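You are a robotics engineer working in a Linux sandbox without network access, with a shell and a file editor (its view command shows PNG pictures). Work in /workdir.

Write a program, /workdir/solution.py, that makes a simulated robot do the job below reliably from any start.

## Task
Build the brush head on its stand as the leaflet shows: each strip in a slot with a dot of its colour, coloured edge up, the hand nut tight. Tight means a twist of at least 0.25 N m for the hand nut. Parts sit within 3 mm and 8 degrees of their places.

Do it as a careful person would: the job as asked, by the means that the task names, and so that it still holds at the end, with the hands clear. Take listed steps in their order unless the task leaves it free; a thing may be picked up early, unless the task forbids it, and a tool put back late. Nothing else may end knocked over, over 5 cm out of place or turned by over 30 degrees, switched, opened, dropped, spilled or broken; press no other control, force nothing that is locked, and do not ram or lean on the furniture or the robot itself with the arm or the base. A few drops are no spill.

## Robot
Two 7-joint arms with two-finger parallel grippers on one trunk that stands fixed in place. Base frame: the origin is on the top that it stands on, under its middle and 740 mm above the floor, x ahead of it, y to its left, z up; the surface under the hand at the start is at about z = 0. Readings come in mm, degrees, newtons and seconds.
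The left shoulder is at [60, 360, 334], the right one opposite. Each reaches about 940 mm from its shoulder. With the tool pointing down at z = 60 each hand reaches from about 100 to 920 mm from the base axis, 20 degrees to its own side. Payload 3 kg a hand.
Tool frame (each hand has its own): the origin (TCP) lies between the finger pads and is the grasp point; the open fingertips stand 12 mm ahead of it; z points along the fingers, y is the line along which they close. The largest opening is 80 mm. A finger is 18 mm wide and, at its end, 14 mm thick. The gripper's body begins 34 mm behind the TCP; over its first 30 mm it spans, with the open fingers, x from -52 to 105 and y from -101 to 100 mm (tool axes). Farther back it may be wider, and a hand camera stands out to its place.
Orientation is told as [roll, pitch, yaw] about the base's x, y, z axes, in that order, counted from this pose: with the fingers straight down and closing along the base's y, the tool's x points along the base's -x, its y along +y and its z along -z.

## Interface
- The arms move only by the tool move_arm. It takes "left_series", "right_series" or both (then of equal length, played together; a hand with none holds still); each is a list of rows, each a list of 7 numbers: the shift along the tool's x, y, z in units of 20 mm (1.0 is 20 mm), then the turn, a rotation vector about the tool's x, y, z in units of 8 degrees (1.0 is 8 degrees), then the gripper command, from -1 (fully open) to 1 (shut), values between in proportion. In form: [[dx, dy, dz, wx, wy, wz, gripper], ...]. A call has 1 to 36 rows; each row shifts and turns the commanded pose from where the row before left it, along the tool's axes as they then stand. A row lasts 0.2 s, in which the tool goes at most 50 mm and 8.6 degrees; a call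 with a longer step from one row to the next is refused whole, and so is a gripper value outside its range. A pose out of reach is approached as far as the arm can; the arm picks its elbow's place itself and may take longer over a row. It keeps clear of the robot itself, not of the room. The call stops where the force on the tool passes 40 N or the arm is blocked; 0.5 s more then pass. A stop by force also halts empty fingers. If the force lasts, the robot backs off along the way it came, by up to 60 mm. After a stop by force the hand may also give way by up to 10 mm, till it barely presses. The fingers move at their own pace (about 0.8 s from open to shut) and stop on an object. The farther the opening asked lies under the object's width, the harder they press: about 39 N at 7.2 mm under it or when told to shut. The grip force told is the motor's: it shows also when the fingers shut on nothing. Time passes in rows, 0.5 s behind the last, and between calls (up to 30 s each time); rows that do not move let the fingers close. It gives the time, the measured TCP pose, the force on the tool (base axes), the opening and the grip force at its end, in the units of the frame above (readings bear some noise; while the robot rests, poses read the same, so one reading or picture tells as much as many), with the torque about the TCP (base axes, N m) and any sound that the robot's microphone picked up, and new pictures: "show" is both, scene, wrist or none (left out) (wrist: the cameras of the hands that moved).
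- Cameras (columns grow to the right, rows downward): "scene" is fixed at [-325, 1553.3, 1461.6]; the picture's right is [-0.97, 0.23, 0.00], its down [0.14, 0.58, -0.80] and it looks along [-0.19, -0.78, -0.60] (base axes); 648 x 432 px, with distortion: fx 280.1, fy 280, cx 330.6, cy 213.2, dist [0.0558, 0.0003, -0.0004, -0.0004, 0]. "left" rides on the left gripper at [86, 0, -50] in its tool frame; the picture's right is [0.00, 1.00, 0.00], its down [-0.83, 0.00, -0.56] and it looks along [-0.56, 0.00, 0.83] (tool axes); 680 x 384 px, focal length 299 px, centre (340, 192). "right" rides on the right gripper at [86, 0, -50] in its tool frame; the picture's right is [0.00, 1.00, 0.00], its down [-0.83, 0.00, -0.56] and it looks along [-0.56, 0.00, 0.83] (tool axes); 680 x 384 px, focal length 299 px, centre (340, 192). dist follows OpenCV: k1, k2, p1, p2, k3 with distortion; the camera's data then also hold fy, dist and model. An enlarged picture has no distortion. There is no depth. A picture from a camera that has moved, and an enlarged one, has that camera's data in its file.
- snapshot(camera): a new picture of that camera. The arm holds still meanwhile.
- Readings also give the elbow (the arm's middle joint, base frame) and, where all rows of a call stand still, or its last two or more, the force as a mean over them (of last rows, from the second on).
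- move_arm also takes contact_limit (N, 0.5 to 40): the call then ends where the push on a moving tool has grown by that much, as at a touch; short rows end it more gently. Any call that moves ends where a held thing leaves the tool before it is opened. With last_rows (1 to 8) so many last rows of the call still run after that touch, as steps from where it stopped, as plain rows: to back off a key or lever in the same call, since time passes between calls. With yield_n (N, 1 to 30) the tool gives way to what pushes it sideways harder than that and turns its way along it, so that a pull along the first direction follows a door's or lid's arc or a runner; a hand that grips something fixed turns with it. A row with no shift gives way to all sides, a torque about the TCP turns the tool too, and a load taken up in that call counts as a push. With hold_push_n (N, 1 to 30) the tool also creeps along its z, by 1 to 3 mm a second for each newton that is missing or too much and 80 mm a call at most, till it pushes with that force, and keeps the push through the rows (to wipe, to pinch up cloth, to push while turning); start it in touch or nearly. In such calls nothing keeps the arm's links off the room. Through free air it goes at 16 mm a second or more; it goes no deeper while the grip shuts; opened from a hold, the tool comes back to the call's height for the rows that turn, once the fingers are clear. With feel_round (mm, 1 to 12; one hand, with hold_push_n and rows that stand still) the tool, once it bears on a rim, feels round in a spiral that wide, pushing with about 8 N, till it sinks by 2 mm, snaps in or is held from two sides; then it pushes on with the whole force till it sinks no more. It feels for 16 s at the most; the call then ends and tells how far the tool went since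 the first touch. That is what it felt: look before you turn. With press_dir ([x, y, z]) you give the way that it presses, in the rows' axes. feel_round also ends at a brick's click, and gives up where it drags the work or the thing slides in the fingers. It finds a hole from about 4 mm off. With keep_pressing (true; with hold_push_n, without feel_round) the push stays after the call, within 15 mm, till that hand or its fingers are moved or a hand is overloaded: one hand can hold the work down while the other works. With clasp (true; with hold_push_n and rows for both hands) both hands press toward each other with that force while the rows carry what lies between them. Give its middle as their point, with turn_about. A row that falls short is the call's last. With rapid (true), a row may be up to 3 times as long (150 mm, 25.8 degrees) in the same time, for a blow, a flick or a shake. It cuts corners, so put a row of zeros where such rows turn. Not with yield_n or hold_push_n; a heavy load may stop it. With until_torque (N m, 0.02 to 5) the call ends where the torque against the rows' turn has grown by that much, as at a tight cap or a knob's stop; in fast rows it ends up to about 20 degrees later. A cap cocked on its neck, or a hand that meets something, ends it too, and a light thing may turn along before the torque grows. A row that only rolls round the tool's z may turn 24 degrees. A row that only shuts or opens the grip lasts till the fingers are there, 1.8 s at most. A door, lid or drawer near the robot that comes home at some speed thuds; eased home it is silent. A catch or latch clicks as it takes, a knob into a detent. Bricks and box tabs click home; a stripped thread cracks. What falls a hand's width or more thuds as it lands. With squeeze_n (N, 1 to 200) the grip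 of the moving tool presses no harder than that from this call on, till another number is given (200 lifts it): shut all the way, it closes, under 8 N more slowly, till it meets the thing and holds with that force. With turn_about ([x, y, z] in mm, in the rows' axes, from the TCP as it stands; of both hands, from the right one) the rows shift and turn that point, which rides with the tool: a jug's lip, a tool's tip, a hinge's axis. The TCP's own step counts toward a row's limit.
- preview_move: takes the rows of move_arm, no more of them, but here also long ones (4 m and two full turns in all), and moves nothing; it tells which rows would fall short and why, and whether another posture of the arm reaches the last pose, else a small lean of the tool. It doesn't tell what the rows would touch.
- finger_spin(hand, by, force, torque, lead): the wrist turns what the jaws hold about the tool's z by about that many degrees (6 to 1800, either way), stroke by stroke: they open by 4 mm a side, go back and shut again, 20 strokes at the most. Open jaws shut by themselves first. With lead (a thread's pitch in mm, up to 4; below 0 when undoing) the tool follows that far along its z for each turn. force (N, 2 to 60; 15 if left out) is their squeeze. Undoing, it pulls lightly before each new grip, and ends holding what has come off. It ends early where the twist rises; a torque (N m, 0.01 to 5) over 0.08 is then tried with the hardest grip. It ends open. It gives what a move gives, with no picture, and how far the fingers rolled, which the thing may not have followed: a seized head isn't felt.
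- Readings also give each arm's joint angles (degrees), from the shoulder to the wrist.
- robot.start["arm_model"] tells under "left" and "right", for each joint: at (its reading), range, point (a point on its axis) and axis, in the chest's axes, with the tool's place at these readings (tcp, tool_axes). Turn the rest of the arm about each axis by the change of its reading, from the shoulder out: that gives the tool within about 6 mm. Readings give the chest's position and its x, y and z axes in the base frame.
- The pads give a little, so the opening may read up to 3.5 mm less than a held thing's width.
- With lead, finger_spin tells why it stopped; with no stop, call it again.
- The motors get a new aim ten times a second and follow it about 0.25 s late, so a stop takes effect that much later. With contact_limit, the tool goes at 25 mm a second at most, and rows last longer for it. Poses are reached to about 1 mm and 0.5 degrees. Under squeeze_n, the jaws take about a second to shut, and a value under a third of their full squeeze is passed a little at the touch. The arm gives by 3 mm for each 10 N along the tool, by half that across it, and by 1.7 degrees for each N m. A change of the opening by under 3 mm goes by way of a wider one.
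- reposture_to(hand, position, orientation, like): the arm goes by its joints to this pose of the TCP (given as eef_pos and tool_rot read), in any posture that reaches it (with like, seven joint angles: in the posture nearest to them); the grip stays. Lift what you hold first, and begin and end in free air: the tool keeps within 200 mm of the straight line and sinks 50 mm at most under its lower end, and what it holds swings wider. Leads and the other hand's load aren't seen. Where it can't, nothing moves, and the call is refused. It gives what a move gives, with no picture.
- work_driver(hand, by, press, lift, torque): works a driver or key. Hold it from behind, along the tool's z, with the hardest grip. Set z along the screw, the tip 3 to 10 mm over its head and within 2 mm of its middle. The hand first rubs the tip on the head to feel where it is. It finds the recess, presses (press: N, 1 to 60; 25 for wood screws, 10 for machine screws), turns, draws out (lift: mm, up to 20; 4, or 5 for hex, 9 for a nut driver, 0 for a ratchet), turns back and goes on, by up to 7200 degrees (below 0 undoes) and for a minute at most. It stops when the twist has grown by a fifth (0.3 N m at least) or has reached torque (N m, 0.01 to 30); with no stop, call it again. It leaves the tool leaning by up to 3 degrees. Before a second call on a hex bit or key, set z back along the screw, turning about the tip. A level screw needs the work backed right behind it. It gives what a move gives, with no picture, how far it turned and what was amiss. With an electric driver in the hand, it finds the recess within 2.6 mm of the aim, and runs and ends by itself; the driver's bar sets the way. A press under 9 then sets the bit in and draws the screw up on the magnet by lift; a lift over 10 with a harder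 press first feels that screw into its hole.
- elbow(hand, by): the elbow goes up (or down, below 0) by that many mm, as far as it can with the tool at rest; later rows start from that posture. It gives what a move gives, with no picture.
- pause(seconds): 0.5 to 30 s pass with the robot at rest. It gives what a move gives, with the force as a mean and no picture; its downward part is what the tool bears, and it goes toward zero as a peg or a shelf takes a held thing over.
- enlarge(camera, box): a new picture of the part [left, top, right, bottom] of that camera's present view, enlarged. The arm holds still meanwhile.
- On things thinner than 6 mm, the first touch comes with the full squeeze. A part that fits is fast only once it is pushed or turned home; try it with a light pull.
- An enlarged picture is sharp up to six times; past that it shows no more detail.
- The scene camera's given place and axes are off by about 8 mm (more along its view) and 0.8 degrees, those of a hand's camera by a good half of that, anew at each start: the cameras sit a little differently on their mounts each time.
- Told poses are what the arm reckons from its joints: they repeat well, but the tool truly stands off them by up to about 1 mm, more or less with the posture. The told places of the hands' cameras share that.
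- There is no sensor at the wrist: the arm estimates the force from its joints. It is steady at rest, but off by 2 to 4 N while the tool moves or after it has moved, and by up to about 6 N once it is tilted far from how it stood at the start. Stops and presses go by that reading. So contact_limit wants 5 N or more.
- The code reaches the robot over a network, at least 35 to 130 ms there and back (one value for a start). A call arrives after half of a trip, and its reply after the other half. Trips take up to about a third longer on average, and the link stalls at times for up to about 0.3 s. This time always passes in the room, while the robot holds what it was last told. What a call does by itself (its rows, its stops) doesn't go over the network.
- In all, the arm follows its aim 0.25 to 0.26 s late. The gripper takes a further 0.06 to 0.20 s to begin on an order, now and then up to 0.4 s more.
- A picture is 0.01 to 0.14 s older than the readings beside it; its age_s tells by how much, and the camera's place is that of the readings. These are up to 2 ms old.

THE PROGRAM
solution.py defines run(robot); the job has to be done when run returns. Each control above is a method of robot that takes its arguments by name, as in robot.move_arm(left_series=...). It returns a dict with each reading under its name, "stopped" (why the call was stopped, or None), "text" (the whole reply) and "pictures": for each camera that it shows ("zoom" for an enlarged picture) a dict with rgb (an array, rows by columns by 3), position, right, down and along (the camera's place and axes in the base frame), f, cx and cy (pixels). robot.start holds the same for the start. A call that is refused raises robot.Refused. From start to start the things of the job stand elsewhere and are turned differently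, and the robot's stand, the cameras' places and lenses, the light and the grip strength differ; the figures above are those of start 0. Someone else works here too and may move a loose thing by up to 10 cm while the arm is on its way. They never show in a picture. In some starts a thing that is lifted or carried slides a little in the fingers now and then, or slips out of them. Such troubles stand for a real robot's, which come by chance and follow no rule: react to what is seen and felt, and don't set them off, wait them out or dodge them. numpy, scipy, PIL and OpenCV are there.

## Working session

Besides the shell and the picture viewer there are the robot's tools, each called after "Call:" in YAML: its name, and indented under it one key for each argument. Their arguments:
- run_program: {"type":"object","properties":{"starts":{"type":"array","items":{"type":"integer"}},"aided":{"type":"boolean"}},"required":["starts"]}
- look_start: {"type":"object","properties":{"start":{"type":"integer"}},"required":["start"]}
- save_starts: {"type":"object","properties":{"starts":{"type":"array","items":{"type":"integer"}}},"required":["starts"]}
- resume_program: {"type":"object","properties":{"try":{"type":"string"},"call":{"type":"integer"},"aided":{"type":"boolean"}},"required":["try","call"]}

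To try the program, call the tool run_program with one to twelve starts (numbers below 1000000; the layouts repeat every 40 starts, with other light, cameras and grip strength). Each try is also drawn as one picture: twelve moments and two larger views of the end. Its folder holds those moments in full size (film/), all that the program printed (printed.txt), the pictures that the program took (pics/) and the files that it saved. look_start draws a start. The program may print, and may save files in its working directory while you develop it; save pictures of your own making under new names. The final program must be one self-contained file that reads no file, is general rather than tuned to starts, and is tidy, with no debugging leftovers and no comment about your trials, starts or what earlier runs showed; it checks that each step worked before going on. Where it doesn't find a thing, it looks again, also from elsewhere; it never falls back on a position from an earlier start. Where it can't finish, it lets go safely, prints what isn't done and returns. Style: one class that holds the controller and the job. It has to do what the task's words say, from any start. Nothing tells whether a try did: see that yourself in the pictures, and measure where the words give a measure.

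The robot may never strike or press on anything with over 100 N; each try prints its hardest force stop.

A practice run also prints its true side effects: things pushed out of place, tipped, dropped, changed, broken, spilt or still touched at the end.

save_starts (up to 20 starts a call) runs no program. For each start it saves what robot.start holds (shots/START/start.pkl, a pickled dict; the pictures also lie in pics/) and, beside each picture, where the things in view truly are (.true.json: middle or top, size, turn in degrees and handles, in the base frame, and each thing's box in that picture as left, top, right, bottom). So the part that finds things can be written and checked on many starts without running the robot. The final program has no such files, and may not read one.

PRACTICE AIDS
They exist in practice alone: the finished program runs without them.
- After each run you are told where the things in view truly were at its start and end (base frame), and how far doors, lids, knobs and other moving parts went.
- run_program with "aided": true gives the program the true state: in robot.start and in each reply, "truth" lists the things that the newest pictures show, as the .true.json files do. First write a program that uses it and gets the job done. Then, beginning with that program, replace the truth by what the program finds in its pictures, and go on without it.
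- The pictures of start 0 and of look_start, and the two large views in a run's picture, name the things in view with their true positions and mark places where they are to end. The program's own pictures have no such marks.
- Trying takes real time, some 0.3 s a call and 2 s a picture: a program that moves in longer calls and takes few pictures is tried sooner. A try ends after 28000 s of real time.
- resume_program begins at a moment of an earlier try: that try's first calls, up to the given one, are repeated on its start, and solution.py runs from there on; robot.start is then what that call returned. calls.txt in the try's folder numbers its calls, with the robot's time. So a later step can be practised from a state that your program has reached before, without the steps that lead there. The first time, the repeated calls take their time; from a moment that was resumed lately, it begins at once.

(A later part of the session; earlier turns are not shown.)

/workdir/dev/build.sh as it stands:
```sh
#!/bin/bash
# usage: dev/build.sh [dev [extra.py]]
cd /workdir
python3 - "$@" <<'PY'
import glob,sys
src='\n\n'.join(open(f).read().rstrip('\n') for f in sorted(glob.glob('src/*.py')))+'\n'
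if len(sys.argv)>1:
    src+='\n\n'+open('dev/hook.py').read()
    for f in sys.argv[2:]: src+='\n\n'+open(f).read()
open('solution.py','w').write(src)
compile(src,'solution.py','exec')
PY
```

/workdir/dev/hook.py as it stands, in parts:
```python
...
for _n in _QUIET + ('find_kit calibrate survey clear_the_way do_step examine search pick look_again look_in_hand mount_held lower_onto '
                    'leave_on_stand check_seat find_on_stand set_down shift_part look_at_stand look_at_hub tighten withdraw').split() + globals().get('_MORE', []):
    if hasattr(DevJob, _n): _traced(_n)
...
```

```bash
cd /workdir && cat src/60_grasp.py
```

```text
    # ------------------------------------------------------------------ planning grips

    @staticmethod
    def pinch_line(kind, in_hand):
        """The line of a part, in its own axes, that the pads turn onto their closing line."""
        closing = in_hand[1, :3]
        if kind in COLOURS or abs(closing[2]) > 0.7:
            return np.sign(closing) * np.eye(3)[np.abs(closing).argmax()]
        return unit(closing * [1, 1, 0])

    def width_in(self, kind, in_hand):
        """The width of a part between the fingers."""
        line = self.pinch_line(kind, in_hand)
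        if kind in COLOURS:
            return np.abs(line) @ STRIP
        return ROUND[kind][1] if line[2] else 37.0 if kind == "nut" else 2 * ROUND[kind][0]

    def settled(self, kind, in_hand):
        """The pose that a part takes once the pads have squared and centred it."""
        pose = in_hand @ turn(np.cross(self.pinch_line(kind, in_hand), in_hand[1, :3]), np.degrees(1))
        pose[1, 3] = 0.0
        return pose

    def stances(self, part):
        """The ways to pinch a part: frames with y on the closing line and z upward, with half the height that the pads meet."""
        kind, pose = part.kind, part.pose
        if kind in COLOURS:
            turns = [turn(angles, 1) for angles in Rotation.create_group("O").as_rotvec(degrees=True)]
            found = [(pose @ shift(2 * abs(one[1, 1])) @ one, np.abs(one[:3, 2]) @ STRIP / 2) for one in turns]
        else:
            radius, height = ROUND[kind]
            uphill = pose @ turn(Z, np.degrees(np.arctan2(pose[2, 1], pose[2, 0])) * (tilt_of(pose) > 1))
            spins = [pose @ turn(Z, spin) for spin in range(0, 360, 45)] if kind == "nut" else [
                uphill @ turn(Z, spin) for spin in range(0, 360, 15)]
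            found = [(frame @ turn(Y, 90 * k), height / 2 * (k % 2 == 0)) for frame in spins for k in range(4)]
            found += [(uphill @ turn(Y, 90) @ turn(Z, spin), radius) for spin in (90, -90)]
        return [(frame, half) for frame, half in found if frame[2, 2] > 0.6]

    def grips(self, part, stances, pitches, rolls=(0,), short=0.0):
        """Tool poses that pinch a part near its top, or so many mm short of it, in the stances; each with a cost."""
        grips = []
        for pitch in pitches:
            reach = 12 * np.cos(np.radians(pitch)) + 9 * abs(np.sin(np.radians(pitch)))
            for roll in rolls:
                hold = turn(Y, pitch) @ turn(X, roll) @ DOWN
                for frame, half in stances:
                    lean = 180 - tilt_of(frame @ hold)
                    cost = 0.2 * abs(pitch) + 0.12 * lean + 1.2 * abs(roll)
                    grips += [(frame @ shift(short * np.sign(pitch), 0, half - overlap + reach) @ hold, cost + 2.5 * rank)
                              for rank, overlap in enumerate(OVERLAPS[part.kind]) if lean < MOST_LEAN + 8]
        return grips

    def plan_pick(self, hand, part, grips):
        """Ways to a grip: down from the carrying height to a pose with a view of the part, and on along the fingers."""
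        paths, costs = [], []
        for tool, cost in grips:
            view = tool @ shift(z=-75)
            lift = max(CARRY_HEIGHT - view[2, 3], 1.0)
            starts = [shift(z=lift) @ view] + [view @ shift(z=lift / tool[2, 2])] * int(tool[2, 2] > -0.98)
            paths += [[start, view, tool] for start in starts]
            costs += [cost] * len(starts)
        if not paths:
            return []
        opening = min(self.width_in(part.kind, inv(grips[0][0]) @ part.pose) + 13, 80)
        ways = self.plan(hand, paths, costs, opening, part, 2)
        for way in ways:
            way.opening, way.in_hand = opening, inv(way.path[-1]) @ part.pose
        return ways

    def seats(self, kind):
        """The poses in which the next part of this kind may end on the stand."""
        if kind in COLOURS:
            hub = next(part for part in self.built if part.kind == "hub")
            slots = [hub.pose @ turn(Z, 90 * k + 45 * COLOURS.index(kind)) @ shift(SLOT_RADIUS, 0, -0.25) for k in range(4)]
            return [slot for slot in slots if all(np.linalg.norm(slot[:3, 3] - part.pose[:3, 3]) > 15 for part in self.built)]
        below = COLLAR + sum(ROUND[part.kind][1] for part in self.built if part.kind in ROUND)
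        return [self.stand.pose @ shift(z=below + ROUND[kind][1] / 2) @ turn(Z, yaw)
                for yaw in range(0, 360, 90 if kind == "hub" else 30)]

    def release_pose(self, kind, seat, in_hand):
        """The tool's pose when the part is as far down toward its seat as the hand can take it."""
        tool = seat @ inv(in_hand)
        if kind in COLOURS:
            return tool
        if kind == "nut":
            return shift(z=4) @ tool
        fingertips = apply(tool, self.finger_points(0))[:, 2].min()
        return shift(z=max(self.stand.pose[2, 3] + TIP - 30.5 - tool[2, 3], seat[2, 3] - ROUND[kind][1] / 2 + 2.5 - fingertips, 1)) @ tool

    def mount_path(self, kind, seat, in_hand):
        """The poses from which the hand looks at the stand, hovers over the seat, and lets go."""
        last = self.release_pose(kind, seat, in_hand)
        tip = self.stand.pose[2, 3] + TIP
        lowest = self.part_points(kind, last @ in_hand)[:, 2].min()
        over = shift(z=max(tip + (28 if kind in COLOURS else 45) - lowest, tip + 72 - last[2, 3])) @ last
        eye = (over @ self.mount["left"])[:3, 3]
        target = self.stand.pose[:3, 3] + (SHOULDER - 22 if kind in COLOURS else TIP) * Z
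        sight = over[:3, :3] @ np.array([-np.sin(np.radians(22)), 0, np.cos(np.radians(22))])
        return [shift(*(target - eye - sight * (target - eye)[2] / sight[2])) @ over, over, last]

    def plan_mount(self, hand, kind, in_hand):
        """Ways to the stand with the part in the hand; the index of a way is that of its seat."""
        if 180 - tilt_of(in_hand) > MOST_PITCH[kind]:
            return []
        paths = [self.mount_path(kind, seat, in_hand) for seat in self.seats(kind)]
        return self.plan(hand, paths, np.zeros(len(paths)), self.width_in(kind, in_hand) + 6, enough=2)

    def plan_fetch(self, part):
        """Ways to pick the part up with a grip that also serves to mount it."""
        strip, ways = part.kind in COLOURS, []
        stances = [(frame, half) for frame, half in self.stances(part) if frame[:3, 2] @ part.pose[:3, 2] > 0.9]
        groups = [(stances, 0.0)]
        if strip:
            groups = [([stance for stance in stances if side * stance[0][:3, 0] @ part.pose[:3, 0] > 0.9], 3.0 - 3 * side) for side in (1, -1)]
        for pitch in (0, 12, -12, 20, -20, 32, -32):
            for stances, penalty in groups:
                if abs(pitch) > MOST_PITCH[part.kind] - 3 or (ways and min(way.cost for way in ways) < 0.3 * abs(pitch) + penalty + 14):
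                    continue
                for hand in HANDS:
                    picks = self.plan_pick(hand, part, self.grips(part, stances, [pitch], (0, 5, -5, 10, -10) if strip else (0,)))
                    mounts = picks and self.plan_mount(hand, part.kind, self.settled(part.kind, picks[0].in_hand))
                    for way in picks if mounts else ():
                        way.cost += penalty + mounts[0].cost
                        ways.append(way)
        return sorted(ways, key=lambda way: way.cost)

    def slants(self, kind, in_hand):
        """The tool's slants for putting a part down so that it stays or falls upright, else on another face, with their costs."""
        line = self.pinch_line(kind, in_hand)
        if line[2] and kind not in COLOURS:
            return [(slant, 45 + 0.1 * abs(slant)) for slant in (0, 20, -20)]
        up = in_hand[:3, 1 if line[2] else 2]
        pitch = np.degrees(np.arctan2(up[0], -up[2]))
        period = 180 if kind in ("ring", "flange", "washer") or line[2] else 360
        spare = (0,) if kind in COLOURS else (0, 10, -10, 20, -20) if kind == "hub" else (0, 15, -15, 30, -30, 42, -42)
        options = [(wrap(pitch + lean, period), 0.35 * abs(lean) + 45 * abs(line[2])) for lean in spare]
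        if period == 360:
            options += [(wrap(pitch + lean), 20 + 0.25 * abs(lean)) for lean in (90, -90, 180)]
        return [(slant, cost + 0.1 * abs(slant)) for slant, cost in options if abs(slant) <= MOST_LEAN]

    def free_spots(self, part):
        """Level places on the board or before it where there is room to grip the part, with their costs."""
        places = [(x, y, height) for x, height in ((-88, BOARD_TOP), (-175, 0)) for y in range(-240, 241, 30)]
        spots = apply(self.board, np.array(places + [(x, y, BOARD_TOP) for x in (-40, 0, 40) for y in (-244, 244)], float))
        room = self.gap(spots + 4 * Z, self.fixtures() + self.things([part]) + [self.plate()] + self.body())
        room -= 38 if part.kind in COLOURS else ROUND[part.kind][0]
        away = np.array([np.linalg.norm(spots[:, :2] - self.arm[hand].shoulder[:2], axis=1) for hand in HANDS])
        handy = [(away[i] > 310) & (away[i] < 700) & (away[1 - i] > 235) for i, hand in enumerate(HANDS) if hand in self.builders]
        good = np.any(handy, 0) & (room > 8) & (np.linalg.norm(spots[:, :2] - self.stand.pose[:2, 3], axis=1) > 135)
        return [(spot, 0.3 * max(40 - gap, 0)) for spot, gap in zip(spots[good], room[good])]

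    def plan_set_down(self, hand, part, in_hand):
        """Ways to put a part on a free spot."""
        opening = min(self.width_in(part.kind, in_hand) + 11, 80)
        paths, costs, spots = [], [], self.free_spots(part)
        for slant, price in self.slants(part.kind, in_hand):
            tool = turn(Y, slant) @ DOWN
            height = max(0.3 + self.drop_of(part.kind, tool @ in_hand) - (tool @ in_hand)[2, 3],
                         1.6 - apply(tool, self.finger_points(opening))[:, 2].min())
            for yaw in range(0, 360, 30):
                last = shift(z=height) @ turn(Z, yaw) @ shift(*-(tool @ in_hand)[:2, 3]) @ tool
                near, lift = shift(z=55) @ last, CARRY_HEIGHT - 55 - height
                for start in [shift(z=lift) @ near] + [near @ shift(z=lift / last[2, 2])] * int(abs(slant) > 12):
                    paths += [shift(*spot) @ np.array([start, near, last]) for spot, _ in spots]
                    costs += [cost + price for _, cost in spots]
        return self.plan(hand, paths, costs, opening, part, 2) if paths else []

    def plan_shift(self, part):
        """Ways to pick the part up with any grip from which it can be set down better; by the fingertips if need be."""
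        rolls = (0, 8, -8) if part.kind in COLOURS + ("ring",) else (0,)
        pitches = [side * pitch for pitch in (0, 15, 27, 38, 46, 56) for side in (1, -1)][1:]
        for short in (0, 6, 11, 15):
            groups, ways = {}, []
            for tool, cost in self.grips(part, self.stances(part), pitches, rolls, short):
                in_hand = self.settled(part.kind, inv(tool) @ part.pose)
                price = min((price for _, price in self.slants(part.kind, in_hand)), default=None)
                if price is not None:
                    groups.setdefault(self.width_in(part.kind, in_hand), []).append((tool, cost + price))
            for grips in groups.values():
                ways += [way for hand in HANDS for way in self.plan_pick(hand, part, grips)
                         if self.plan_set_down(hand, part, self.settled(part.kind, way.in_hand))]
            if ways:
                break
        return sorted(ways, key=lambda way: way.cost)

    # ------------------------------------------------------------------ handling parts

    def forget(self, part):
        self.loose = [other for other in self.loose if other is not part]
        self.last_seen = part.pose[:3, 3]

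    def look_again(self, hand, part):
        """Measures a loose part from close by; tells whether it is still there."""
        shot = self.close_shot(hand, part.pose[:3, 3], 50 if part.kind in COLOURS + ("hub",) else 42)
        fresh = estimate(part.pose, (3, 3, 2, 5, 5, 6), part.kind)
        self.forget(part)
        self.fit([shot], [fresh], (3.5, 2, 1.2, 0.7))
        self.lay_flat(shot, fresh)
        if fresh.share > 0.8 and self.is_seen(shot, fresh):
            self.turn_right_way(shot, fresh)
        else:
            fresh = self.recognise(shot, part.kind, part.pose[:3, 3] + (20 * Z if part.kind == "hub" else 0))
        if fresh is not None:
            part.pose = fresh.pose
            self.loose.append(part)
        return fresh is not None

    def holds(self):
        """Whether a part is still between the fingers; if it has gone, it is taken to be somewhere below."""
        part = self.held
        if part is None:
            return False
        if "thud" in self.now["text"]:
            self.settle(part.hand)
        if abs(self.now[part.hand + "_opening"] - self.width_in(part.kind, part.in_hand) + 1) < 5.5:
            return True
        part.pose, self.held = self.tcp(part.hand) @ part.in_hand, None
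        self.forget(part)
        self.set_jaws(part.hand, min(self.width_in(part.kind, part.in_hand) + 11, 80))
        return False

    def corrected_grip(self, part, way, planned):
        """The planned grip moved to where the part now shows, or None if the grip needs a new plan."""
        moved = part.pose[:3, 3] - planned[:3, 3]
        axis, was = part.pose[:3, 2], planned[:3, 2]
        if part.kind in ("ring", "flange", "washer"):
            axis = axis * np.sign(axis @ was)
        grip = shift(*moved) @ way.path[-1]
        if part.kind in COLOURS + ("nut",):
            grip = part.pose @ inv(way.in_hand)
        swivel = Rotation.from_matrix((inv(way.path[-1]) @ grip)[:3, :3]).magnitude()
        if np.linalg.norm(moved) > 8 or axis @ was < 0.992 or swivel > 0.15:
            return None
        options = [shift(z=lift) @ grip for lift in (0, 0.5, 1, 1.5, 2)]
        return next((option for option in options if np.isfinite(self.hand_cost(way.hand, option, way.opening, part, 1.0))), None)

    def pick(self, part, way):
        """Follows a planned way to the part and lifts it; tells whether the part is in the hand."""
        hand, planned = way.hand, part.pose
        self.set_jaws(hand, way.opening)
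        if not (self.enter(way) and self.move(hand, way.path[1])):
            return False
        self.settle(hand)
        grip = self.corrected_grip(part, way, planned) if self.look_again(hand, part) else None
        if grip is None:
            return False
        near = grip @ shift(z=-(24 + OVERLAPS[part.kind][0]))
        if self.move(hand, near, 20) and self.move(hand, grip, 4, contact_limit=10):
            part.hand, part.in_hand = hand, self.settled(part.kind, inv(self.tcp(hand)) @ part.pose)
            if part.kind == "nut" and np.linalg.norm(part.pose[:2, 3] - self.stand.pose[:2, 3]) < 6:
                self.spin(hand, -1, 2 * TIGHT)
            self.set_jaws(hand, 0)
            self.held, lifted = part, shift(z=36) @ self.aim[hand]
            lifted = lifted if self.in_reach(hand, [lifted]) else self.aim[hand] @ shift(z=-45)
            if self.holds() and self.move(hand, lifted, 5, contact_limit=16):
                self.rise(hand)
                return self.holds()
            if self.holds():
                self.let_go()
        if any(part is other for other in self.loose):
            self.setbacks.append((hand, way.path[-1]))
        self.move(hand, self.aim[hand] @ shift(z=-40), 12)
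        return False

    def look_in_hand(self):
        """Measures how the part sits between the fingers; tells whether that worked."""
        part, hand = self.held, self.held.hand
        tool = self.tcp(hand)
        shot = self.close_shot(hand, (tool @ part.in_hand)[:3, 3], {"hub": 44, "red": 42, "blue": 42, "flange": 30}.get(part.kind, 26))
        fresh = estimate(tool @ part.in_hand, (2, 2, 2, 4, 4, 4), part.kind)
        self.fit([shot], [fresh], (2.5, 1.5, 0.8, 0.5))
        if fresh.share < 0.85:
            poses = [tool @ shift(z=depth) @ turn(Y, pitch) @ part.in_hand @ turn(Z, spin)
                     for depth in (-4, 0, 4, 8) for pitch in range(-40, 41, 8)
                     for spin in {"hub": (-9, 0, 9), "nut": (-15, 0, 15)}.get(part.kind, [0])]
            other = self.best_fit(shot, part.kind, poses, 8, (3, 3, 3, 6, 6, 6))
            fresh = other if other.seen ** 0.5 * (other.share - 0.52) > fresh.seen ** 0.5 * (fresh.share - 0.5) else fresh
        if fresh.share < 0.5 or fresh.seen < 22:
            return False
        if part.kind in COLOURS + ("hub",) and fresh.share > 0.75:
            self.turn_right_way(shot, fresh)
        part.in_hand = inv(tool) @ fresh.pose
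        return True

    def let_go(self):
        """Opens the fingers and notes where the part was left."""
        part, self.held = self.held, None
        part.pose = self.tcp(part.hand) @ part.in_hand
        self.forget(part)
        self.set_jaws(part.hand, self.width_in(part.kind, part.in_hand) + (7 if part.kind in COLOURS else 11))

    def set_down(self):
        """Puts the part in the hand on a free spot and looks how it lies there."""
        part, hand = self.held, self.held.hand
        for attempt in range(8):
            ways = self.plan_set_down(hand, part, part.in_hand) if self.holds() else []
            if not ways or not (self.enter(ways[0]) and self.move(hand, ways[0].path[1], 25)) or not self.holds():
                continue
            start, near, last = ways[0].path
            self.settle(hand)
            before = part.in_hand
            if self.holds() and self.look_in_hand() and part.in_hand[:3, 2] @ before[:3, 2] < 0.995 and attempt < 4:
                continue
            if self.move(hand, shift(z=16) @ last, 10, contact_limit=8):
                self.move(hand, last, 2, contact_limit=6)
            if self.holds() and (self.tcp(hand)[2, 3] < last[2, 3] + 9 or attempt == 7):
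                self.let_go()
                self.move(hand, self.aim[hand] @ shift(z=-35), 8)
                self.move(hand, start)
                self.examine(part.kind, part.pose[:3, 3] + (20 * Z if part.kind == "hub" else 0))
                return
            self.setbacks += [(hand, last @ turn(Z, yaw)) for yaw in range(0, 360, 30)]
            self.move(hand, near, 15)
        if self.holds():
            raise RuntimeError(f"found no place to put the {NAMES[part.kind]} down")

    def shift_part(self, part):
        """Brings a part that lies awkwardly to a place where it lies better."""
        ways = self.plan_shift(part)
        if not ways:
            self.forget(part)
        elif self.pick(part, ways[0]):
            self.look_in_hand()
            self.set_down()
```

```bash
cd /workdir && cat src/70_job.py
```

```text
    # ------------------------------------------------------------------ the job

    def find_kit(self):
        """Finds the stand and the board roughly; gives the pictures taken."""
        for hand in HANDS:
            self.rise(hand, 350)
        shots, best = [], (0.0, None)
        for hand, x, y in (("right", 290, -30), ("left", 290, 380), ("right", 330, -400), ("left", 330, 700), ("left", 420, 150)):
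            if len(shots) >= 2 and best[0] > 0.5:
                break
            for shot in self.wide_look([hand], (x, y, 0), 480):
                shots.append(shot)
                best = max(best, self.spot_kit(shot), key=lambda entry: entry[0])
        if best[0] < 0.2:
            raise RuntimeError("found no stand")
        self.stand = estimate(best[1], (20, 20, 0.2, 0.05, 0.05, 6), "stand")
        self.board = best[1] @ shift(-25, 0, -BOARD_TOP)
        self.leaflet = self.spot_leaflet(shots)
        return shots

    def calibrate(self, shots):
        """Looks at the kit from all sides, which gives its pose and how the cameras sit; tells whether all fits."""
        for hand, side in zip(HANDS, (1, -1)):
            for x, y, distance, slant, yaw in ((-70, 190, 400, 0, 0), (-20, 70, 290, 25, 0), (-20, 70, 290, 0, 75),
                                               (-20, 70, 290, 0, -75), (-20, 70, 290, 15, 170), (-90, 0, 380, 0, 0)):
                shots += self.wide_look([hand], apply(self.stand.pose, np.array([[x, side * y, 0]]))[0], distance, slant, -side * yaw)
        for lens in self.lens.values():
            lens.pose = lens.prior
        cameras = list(self.lens.values()) + [shot.wobble for shot in shots]
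        for _ in range(2):
            matches = [self.coarse_match(shot, self.stand) for shot in shots]
            for _ in range(3):
                self.adjust(matches, [self.stand] + list(self.lens.values()))
        self.fit(shots, [self.stand], (6, 4, 2), cameras)
        self.board = self.stand.pose @ shift(-25, 0, -BOARD_TOP)
        strips = [estimate(self.rack_pose(colour, i), (3, 2, 0.3, 0.7, 0.3, 1), colour) for colour in COLOURS for i in range(4)]
        self.loose = list(strips)
        self.fit(shots, [self.stand] + strips, (2, 1, 0.7), cameras)
        self.board = shift(*self.stand.pose[:2, 3]) @ turn(Z, yaw_of(self.stand.pose)) @ shift(-25)
        self.loose = [strip for strip in strips if strip.share > 0.45]
        return self.stand.share > 0.6

    def survey(self):
        """Finds the kit and all its parts."""
        shots = self.find_kit()
        if not self.calibrate(shots):
            shots = self.find_kit()
            if not self.calibrate(shots):
                raise RuntimeError("could not measure the stand")
        self.leaflet = self.spot_leaflet(shots)
        self.builders = [hand for hand in HANDS if self.plan_mount(hand, "ring", DOWN)]
        if not self.builders:
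            raise RuntimeError("no arm reaches the stand")
        self.examine("washer", self.post().pose[:3, 3] + (POST_TOP + 2) * Z)
        for kind in ("hub", "flange", "nut", "ring", "washer"):
            self.look_for(kind, shots, STEPS.count(kind))
        for kind in NAMES:
            if len(self.loose_parts(kind)) < STEPS.count(kind):
                self.search(kind, STEPS.count(kind), self.stand.pose[:3, 3], 2)

    def finished_head(self):
        """The parts of the head as they will stand when it is built."""
        built, self.built = self.built, []
        for kind in STEPS:
            self.built.append(estimate(self.seats(kind)[0], np.ones(6), kind))
        built, self.built = self.built, built
        return built

    def stays_in_reach(self, part):
        """Whether the part could still be fetched with the whole head in the way."""
        built, self.built = self.built, self.finished_head()
        ways = self.plan_fetch(part)
        self.built = built
        return bool(ways)

    def clear_the_way(self):
        """Moves the parts for the last steps that the growing head would shut in."""
        for kind in STEPS[-4:]:
            for _ in range(3):
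                parts = self.loose_parts(kind)
                if len(parts) < STEPS.count(kind) or any(self.stays_in_reach(part) for part in parts):
                    break
                self.shift_part(parts[0])

    def look_at_stand(self, hand):
        """Measures the stand and the hub on it from where the hand is; looks round for it if it has moved."""
        before = self.stand.pose
        tip = before[:3, 3] + TIP * Z
        shots = [self.close_shot(hand, tip - 95 * Z, 75), self.close_shot(hand, tip - 18 * Z, 26)]
        self.stand.prior, self.stand.sigma = before, np.array([3, 3, 0.7, 0.15, 0.15, 3])
        self.fit(shots, [self.stand], (3, 1.5, 0.8, 0.5))
        if self.stand.share < 0.45:
            shot = self.wide_shot(hand)
            poses = [before @ turn(Z, yaw) for yaw in range(-42, 43, 4)]
            self.stand.prior = self.stand.pose = self.rank_poses(shot, "stand", poses, 110)[0][1]
            self.stand.prior[:3, 3] = self.cast(shot, self.project(shot, self.stand.pose[:3, 3]), before[2, 3])[0]
            self.stand.sigma[:2] = 10
            self.fit([shot], [self.stand], (10, 6, 3, 1.5))
            if self.stand.share < 0.45:
                self.stand.pose = before
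                return False
        for part in self.built:
            part.pose = self.stand.pose @ inv(before) @ part.pose
        return np.linalg.norm(self.stand.pose[:3, 3] - before[:3, 3]) < 8

    def look_at_hub(self, hand):
        """Measures the hub, which has some play on the spindle; tells whether it is where it was."""
        hub = next(part for part in self.built if part.kind == "hub")
        fresh = estimate(hub.pose, (2, 2, 0.3, 0.3, 0.3, 4), "hub")
        fresh.prior = shift(*hub.pose[:2, 3], self.stand.pose[2, 3] + HUB_MIDDLE) @ turn(Z, yaw_of(hub.pose))
        shot = self.close_shot(hand, hub.pose[:3, 3] + ROUND["hub"][1] / 2 * Z, 36)
        self.built = [fresh if part is hub else part for part in self.built]
        self.fit([shot], [fresh], (2, 1.2, 0.7, 0.4))
        if fresh.share > 0.65:
            return True
        fresh.pose = hub.pose
        return False

    def lower_onto(self, seat):
        """Lowers the held part toward its seat by feel; tells whether it went on far enough to be let go."""
        part, hand = self.held, self.held.hand
        kind, base, half = part.kind, self.stand.pose[2, 3], self.drop_of(part.kind, seat)
        _, over, last = self.mount_path(kind, seat, part.in_hand)
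        bottom = (last @ part.in_hand)[2, 3] - half

        def with_bottom_at(height):
            return shift(z=max(height - bottom, 0)) @ last

        if kind in COLOURS:
            entry = seat[2, 3] + half + 1
            inside, enough = entry - 9, entry - 25
        else:
            entry, inside = base + TIP, base + SHOULDER - 6
            enough = {"nut": entry - 3.5, "washer": entry - 8}.get(kind, max(base + SHOULDER - 10, bottom + 3))
        if (self.move(hand, over, 25) and self.move(hand, with_bottom_at(entry + 12), 14)
                and self.move(hand, with_bottom_at(inside), 1.8, contact_limit=7) and inside > bottom):
            self.move(hand, last, 3.5, contact_limit=12)
        if not self.holds() or (self.tcp(hand) @ part.in_hand)[2, 3] - half < enough:
            return True
        self.move(hand, over, 12)
        return False

    def find_on_stand(self, hand, kind, seat):
        """The part on its seat or stuck somewhere over it, or None if the picture shows neither."""
        shot = self.close_shot(hand, seat[:3, 3] + self.drop_of(kind, seat) * Z, 55)
        spins = {"nut": range(0, 45, 5), "hub": (-4, 0, 4)}.get(kind, [0])
        pose = self.rank_poses(shot, kind, [seat @ turn(Z, spin) for spin in spins], 0)[0][1]
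        part = estimate(pose, (1, 1, 0.5, 1.2, 1.2, 4), kind)
        self.fit([shot], [part], (2, 1.2, 0.7))
        if part.share < 0.8:
            reach = 50 if kind in COLOURS else self.stand.pose[2, 3] + TIP + self.drop_of(kind, seat) - seat[2, 3]
            spins = {"nut": spins, "hub": range(-40, 41, 8)}.get(kind, [0])
            poses = [seat @ shift(z=lift) @ turn(Z, spin) for lift in np.arange(3, reach, 2.0) for spin in spins]
            raised = estimate(self.rank_poses(shot, kind, poses, 1)[0][1], (1, 1, 2, 5, 5, 4), kind)
            self.fit([shot], [raised], (2, 1.2, 0.7))
            part = raised if raised.share > part.share + 0.08 else part
        return part if part.share > 0.55 and part.seen >= 20 else None

    def check_seat(self, hand, kind, seat, fast):
        """Looks whether a part has come down to its seat, and notes it as built or, if not or not fast, as loose."""
        part = self.find_on_stand(hand, kind, seat)
        for yaw in (60, -60):
            if part is None or part.pose[2, 3] > seat[2, 3] + 2:
                viewer = self.go_look([hand], seat[:3, 3], 230, 15, yaw)
                part = self.find_on_stand(viewer, kind, seat) if viewer else part
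        if part is None:
            return False
        if part.pose[2, 3] > seat[2, 3] + 2 or not fast:
            self.loose.append(part)
            return False
        part.pose = part.pose if kind == "hub" else seat
        if kind == "hub":
            part.pose[2, 3] = seat[2, 3]
        self.built.append(part)
        return True

    def go_to_stand(self):
        """Carries the held part to a view of the stand; gives the way on from there, or None."""
        part = self.held
        for _ in range(4):
            ways = self.plan_mount(part.hand, part.kind, part.in_hand) if self.holds() and self.look_in_hand() else []
            if not ways:
                return None
            if self.enter(ways[0]):
                return ways[0]
        return None

    def mount_held(self):
        """Puts the part in the hand on the stand; tells whether it sits there."""
        part, hand, kind = self.held, self.held.hand, self.held.kind
        way = None
        for nudge in NUDGES:
            way = way or self.go_to_stand()
            if way is None:
                break
            self.move(hand, way.path[0], 25)
            self.settle(hand)
            planned = part.in_hand
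            if not (self.holds() and ((kind in COLOURS and self.look_at_hub(hand)) or self.look_at_stand(hand))
                    and self.look_in_hand() and part.in_hand[:3, 2] @ planned[:3, 2] > 0.995):
                way = None
                continue
            seat = self.seats(kind)[way.index]
            if self.lower_onto(seat @ shift(*nudge) @ shift(LEAD_IN * (kind in COLOURS))):
                return self.leave_on_stand(part, way, seat)
        if self.holds():
            self.set_down()
        return False

    def leave_on_stand(self, part, way, seat):
        """Lets go of a part that is on its way down, a nut after tightening it, and checks that it is seated."""
        hand = part.hand
        fast = part.kind != "nut" or (self.held is not None and "rose to the torque" in self.spin(hand, 1, TIGHT))
        if self.held is not None:
            self.let_go()
        self.move(hand, shift(z=way.path[1][2, 3] - self.aim[hand][2, 3]) @ self.aim[hand], 15)
        self.move(hand, way.path[0], 25)
        self.settle(hand)
        return self.check_seat(hand, part.kind, seat, fast)

    def choose(self, kind):
        """The loose part of this kind to use next, with the ways to fetch it."""
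        parts = self.loose_parts(kind)
        if kind in COLOURS:
            parts.sort(key=lambda part: (part.pose[2, 2] < 0.9, part.pose[0, 3]))
        elif len(parts) > 1:
            parts.sort(key=self.stays_in_reach)
        return parts[0], self.plan_fetch(parts[0])

    def do_step(self, kind):
        """Mounts one part; finds parts again that have moved or fallen."""
        for _ in range(16):
            needed = STEPS[len(self.built):].count(kind)
            if len(self.loose_parts(kind)) < needed and self.last_seen is not None:
                self.search(kind, needed, self.last_seen, 1)
                self.last_seen = None
            if not self.loose_parts(kind) and not self.search(kind, 1, self.stand.pose[:3, 3]):
                raise RuntimeError(f"found no {NAMES[kind]}")
            part, ways = self.choose(kind)
            if not ways:
                self.shift_part(part)
            elif self.pick(part, ways[0]) and self.mount_held():
                return
        raise RuntimeError(f"could not mount the {NAMES[kind]}")

    def withdraw(self):
        """Puts down what is still held and takes both hands out of the way."""
        if self.holds():
            self.set_down()
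        for hand in HANDS:
            self.park(hand)

    def run(self):
        try:
            self.survey()
            self.clear_the_way()
            for kind in STEPS:
                self.do_step(kind)
        except (RuntimeError, self.robot.Refused) as trouble:
            print(f"Stopped: {trouble}. Not done:", ", ".join(NAMES[kind] for kind in STEPS[len(self.built):]))
        try:
            self.withdraw()
        except (RuntimeError, self.robot.Refused) as trouble:
            print(f"The hands are not clear: {trouble}")
        if len(self.built) == len(STEPS):
            print("The brush head is built and its nut is tight.")


def run(robot):
    BrushHeadJob(robot).run()
```

```bash
cd /workdir && sed -i "s/look_at_hub tighten withdraw/look_at_hub spin withdraw/" dev/hook.py && dev/build.sh dev && python3 -c "import solution" && ls dev && cat dev/t_rs.py dev/t_plan2.py
```

```text
base.py
build.sh
collect.py
data.py
ed.py
fails.sh
hook.py
ins.py
kin.py
lg.sh
lib.py
mont.py
rep.py
show.py
t_base.py
t_base2.py
t_cal.py
t_cal2.py
t_cal3.py
t_col.py
t_fing.py
t_near.py
t_near2.py
t_plan.py
t_plan2.py
t_rec.py
t_res.py
t_res2.py
t_rs.py
t_rs2.py
t_seed.py
t_seed2.py
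t_self.py
t_strip.py
t_v.py
x_probe.py
x_probe2.py
from rep import *
ims=[]
for n,c in ((51,(409,255,37)),(51,(379,228,32)),(54,(259,-147,37)),(61,(380,220,30)),(61,(409,255,37)),(63,(380,222,30)),(63,(409,255,37))):
    j,s=replay('016_start0',n); j.loose=[p for p in j.loose if np.linalg.norm(p.pose[:3,3]-c)>15]
    t=time.time(); p=j.recognise(s,'red',np.array(c,float)); print(n,'%.1fs'%(time.time()-t),p and (p.pose[:3,3],p.pose[:3,2],round(p.share,2),p.seen))
    ims.append(overlay(j,s,[p] if p else [],1,1.3))
sheet(ims,3,'/workdir/pics/m1.png',0.65)
from t_rec import *
P=pickle.load(open('/tmp/parts.pkl','rb'))
def world(n):
    d,j,shots=cached(n); S=true(d,'stand')[0]['centre']
    wide=[s for s in shots if isinstance(s.tag,str) and s.tag!='standzoom']
    for s in wide: j.learn_wood(s)
    j.leaflet=j.spot_leaflet(wide)
    for t in d['truth']:
        k=KIND.get(t['name'])
        if k in ROUND:
            c=[p for (m,i),p in P.items() if m==n and p is not None and p.kind==k and np.linalg.norm(p.pose[:3,3]-t['centre'])<12]
            if any(o.kind==k and np.linalg.norm(o.pose[:3,3]-t['centre'])<12 for o in j.loose): continue
            p=max(c,key=lambda p:p.share) if c else estimate(shift(*t['centre']),np.ones(6),k)
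            if t['tilt']==0: p.pose=shift(*t['centre'])
            if k!='nut' and p.pose[2,2]<0: p.pose=p.pose@turn(X,180)
            p.pose[:3,3]=t['centre']; j.loose.append(p)
    j.parked={'left','right'}
    return d,j
def w(ways): return '%s c%.0f lean%.0f yaw%.0f'%(ways[0].hand[0],ways[0].cost,180-tilt_of(ways[0].path[-1]),yaw_of(ways[0].path[-1]@DOWN)) if ways else 'NONE'
if __name__=='__main__':
  for n in map(int,sys.argv[1:]):
    d,j=world(n); S=j.stand.pose[:3,3]
    j.builders=[h for h in HANDS if j.plan_mount(h,'ring',DOWN)]
    print('==',n,S,'leaflet',j.leaflet[:3,3]-S,j.builders)
    for p in j.loose:
        if p.kind in ROUND:
            t=time.time(); a=j.plan_fetch(p); t1=time.time()-t; b=j.stays_in_reach(p); t=time.time(); c=[] if a and b else j.plan_shift(p)
            print(p.kind,np.round(p.pose[:3,3]-S),'t%.0f'%tilt_of(p.pose),w(a),'%.1fs'%t1,b,'' if a and b else 'shift '+w(c)+' %.1fs'%(time.time()-t))
    head=j.finished_head(); j.built=head[:3]; j.loose=[p for p in j.loose if p.kind in COLOURS]
    for k in STEPS[3:11]:
        t=time.time(); p,a=j.choose(k); print(k,np.round(p.pose[:3,3]-S),w(a),'%.1fs'%(time.time()-t),end=' | ')
        if a: m=j.plan_mount(a[0].hand,k,j.settled(k,a[0].in_hand)); print(w(m)); p.pose=j.seats(k)[m[0].index]
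        else: print('shift',w(j.plan_shift(p))); p.pose=j.seats(k)[0]
        j.forget(p); j.built.append(p)
```

```bash
cd /workdir/dev && timeout 500 python3 t_rs.py && timeout 300 python3 t_plan2.py 0
```

```text
51 1.2s (array([410.  , 255.95,  38.16]), array([ 0.18, -0.01,  0.98]), np.float32(0.8), 106)
51 1.2s (array([380.95, 226.8 ,  31.72]), array([ 0.96, -0.04,  0.28]), np.float32(0.85), 65)
54 1.1s (array([ 260.87, -146.83,   36.14]), array([-0.,  0.,  1.]), np.float32(0.99), 74)
61 1.2s (array([380.13, 227.72,  31.97]), array([ 0.96, -0.02,  0.28]), np.float32(0.99), 89)
61 1.2s (array([410.28, 255.19,  36.47]), array([0.15, 0.  , 0.99]), np.float32(0.83), 81)
63 1.2s (array([379.91, 228.12,  32.16]), array([ 0.96, -0.01,  0.28]), np.float32(0.98), 95)
63 1.2s (array([410.09, 255.94,  36.17]), array([ 0.16, -0.01,  0.99]), np.float32(0.79), 59)
== 0 [365.49  95.01  11.48] leaflet [135.16  55.05 -11.48] ['left', 'right']
hub [ 63. 259.  26.] t0 l c10 lean0 yaw15 0.4s True 
flange [-162.  284.    2.] t20 NONE 0.2s False shift r c19 lean26 yaw173 2.8s
ring [ 73. -97.   9.] t0 r c27 lean20 yaw120 0.7s False shift r c18 lean15 yaw120 3.5s
nut [ -23. -281.    9.] t0 NONE 0.1s True shift l c0 lean0 yaw-135 1.5s
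ring [-184.  106.   -3.] t0 r c14 lean12 yaw0 0.6s True 
flange [-222. -202.   -7.] t0 l c9 lean0 yaw-105 0.3s True 
washer [-115.   45.   11.] t0 r c12 lean0 yaw180 0.4s True 
red [-47. 160.  25.] r c11 lean0 yaw-90 0.3s | r c6 lean0 yaw90
red [ -3. 160.  25.] r c14 lean1 yaw-90 0.3s | r c6 lean0 yaw-180
red [ 41. 160.  25.] l c8 lean1 yaw-90 0.2s | l c6 lean0 yaw-90
red [ 85. 160.  25.] l c14 lean6 yaw-90 0.1s | l c6 lean0 yaw0
blue [ -47. -161.   25.] l c7 lean0 yaw-90 0.2s | l c6 lean0 yaw-135
blue [  -3. -161.   25.] l c5 lean12 yaw-90 0.4s | l c1 lean12 yaw-45
blue [  42. -161.   25.] l c13 lean1 yaw-90 0.2s | l c6 lean0 yaw45
blue [  86. -161.   25.] r c25 lean23 yaw-90 1.2s | r c1 lean20 yaw135
```

```bash
cd /workdir && dev/build.sh dev
```

```text
(no output)
```

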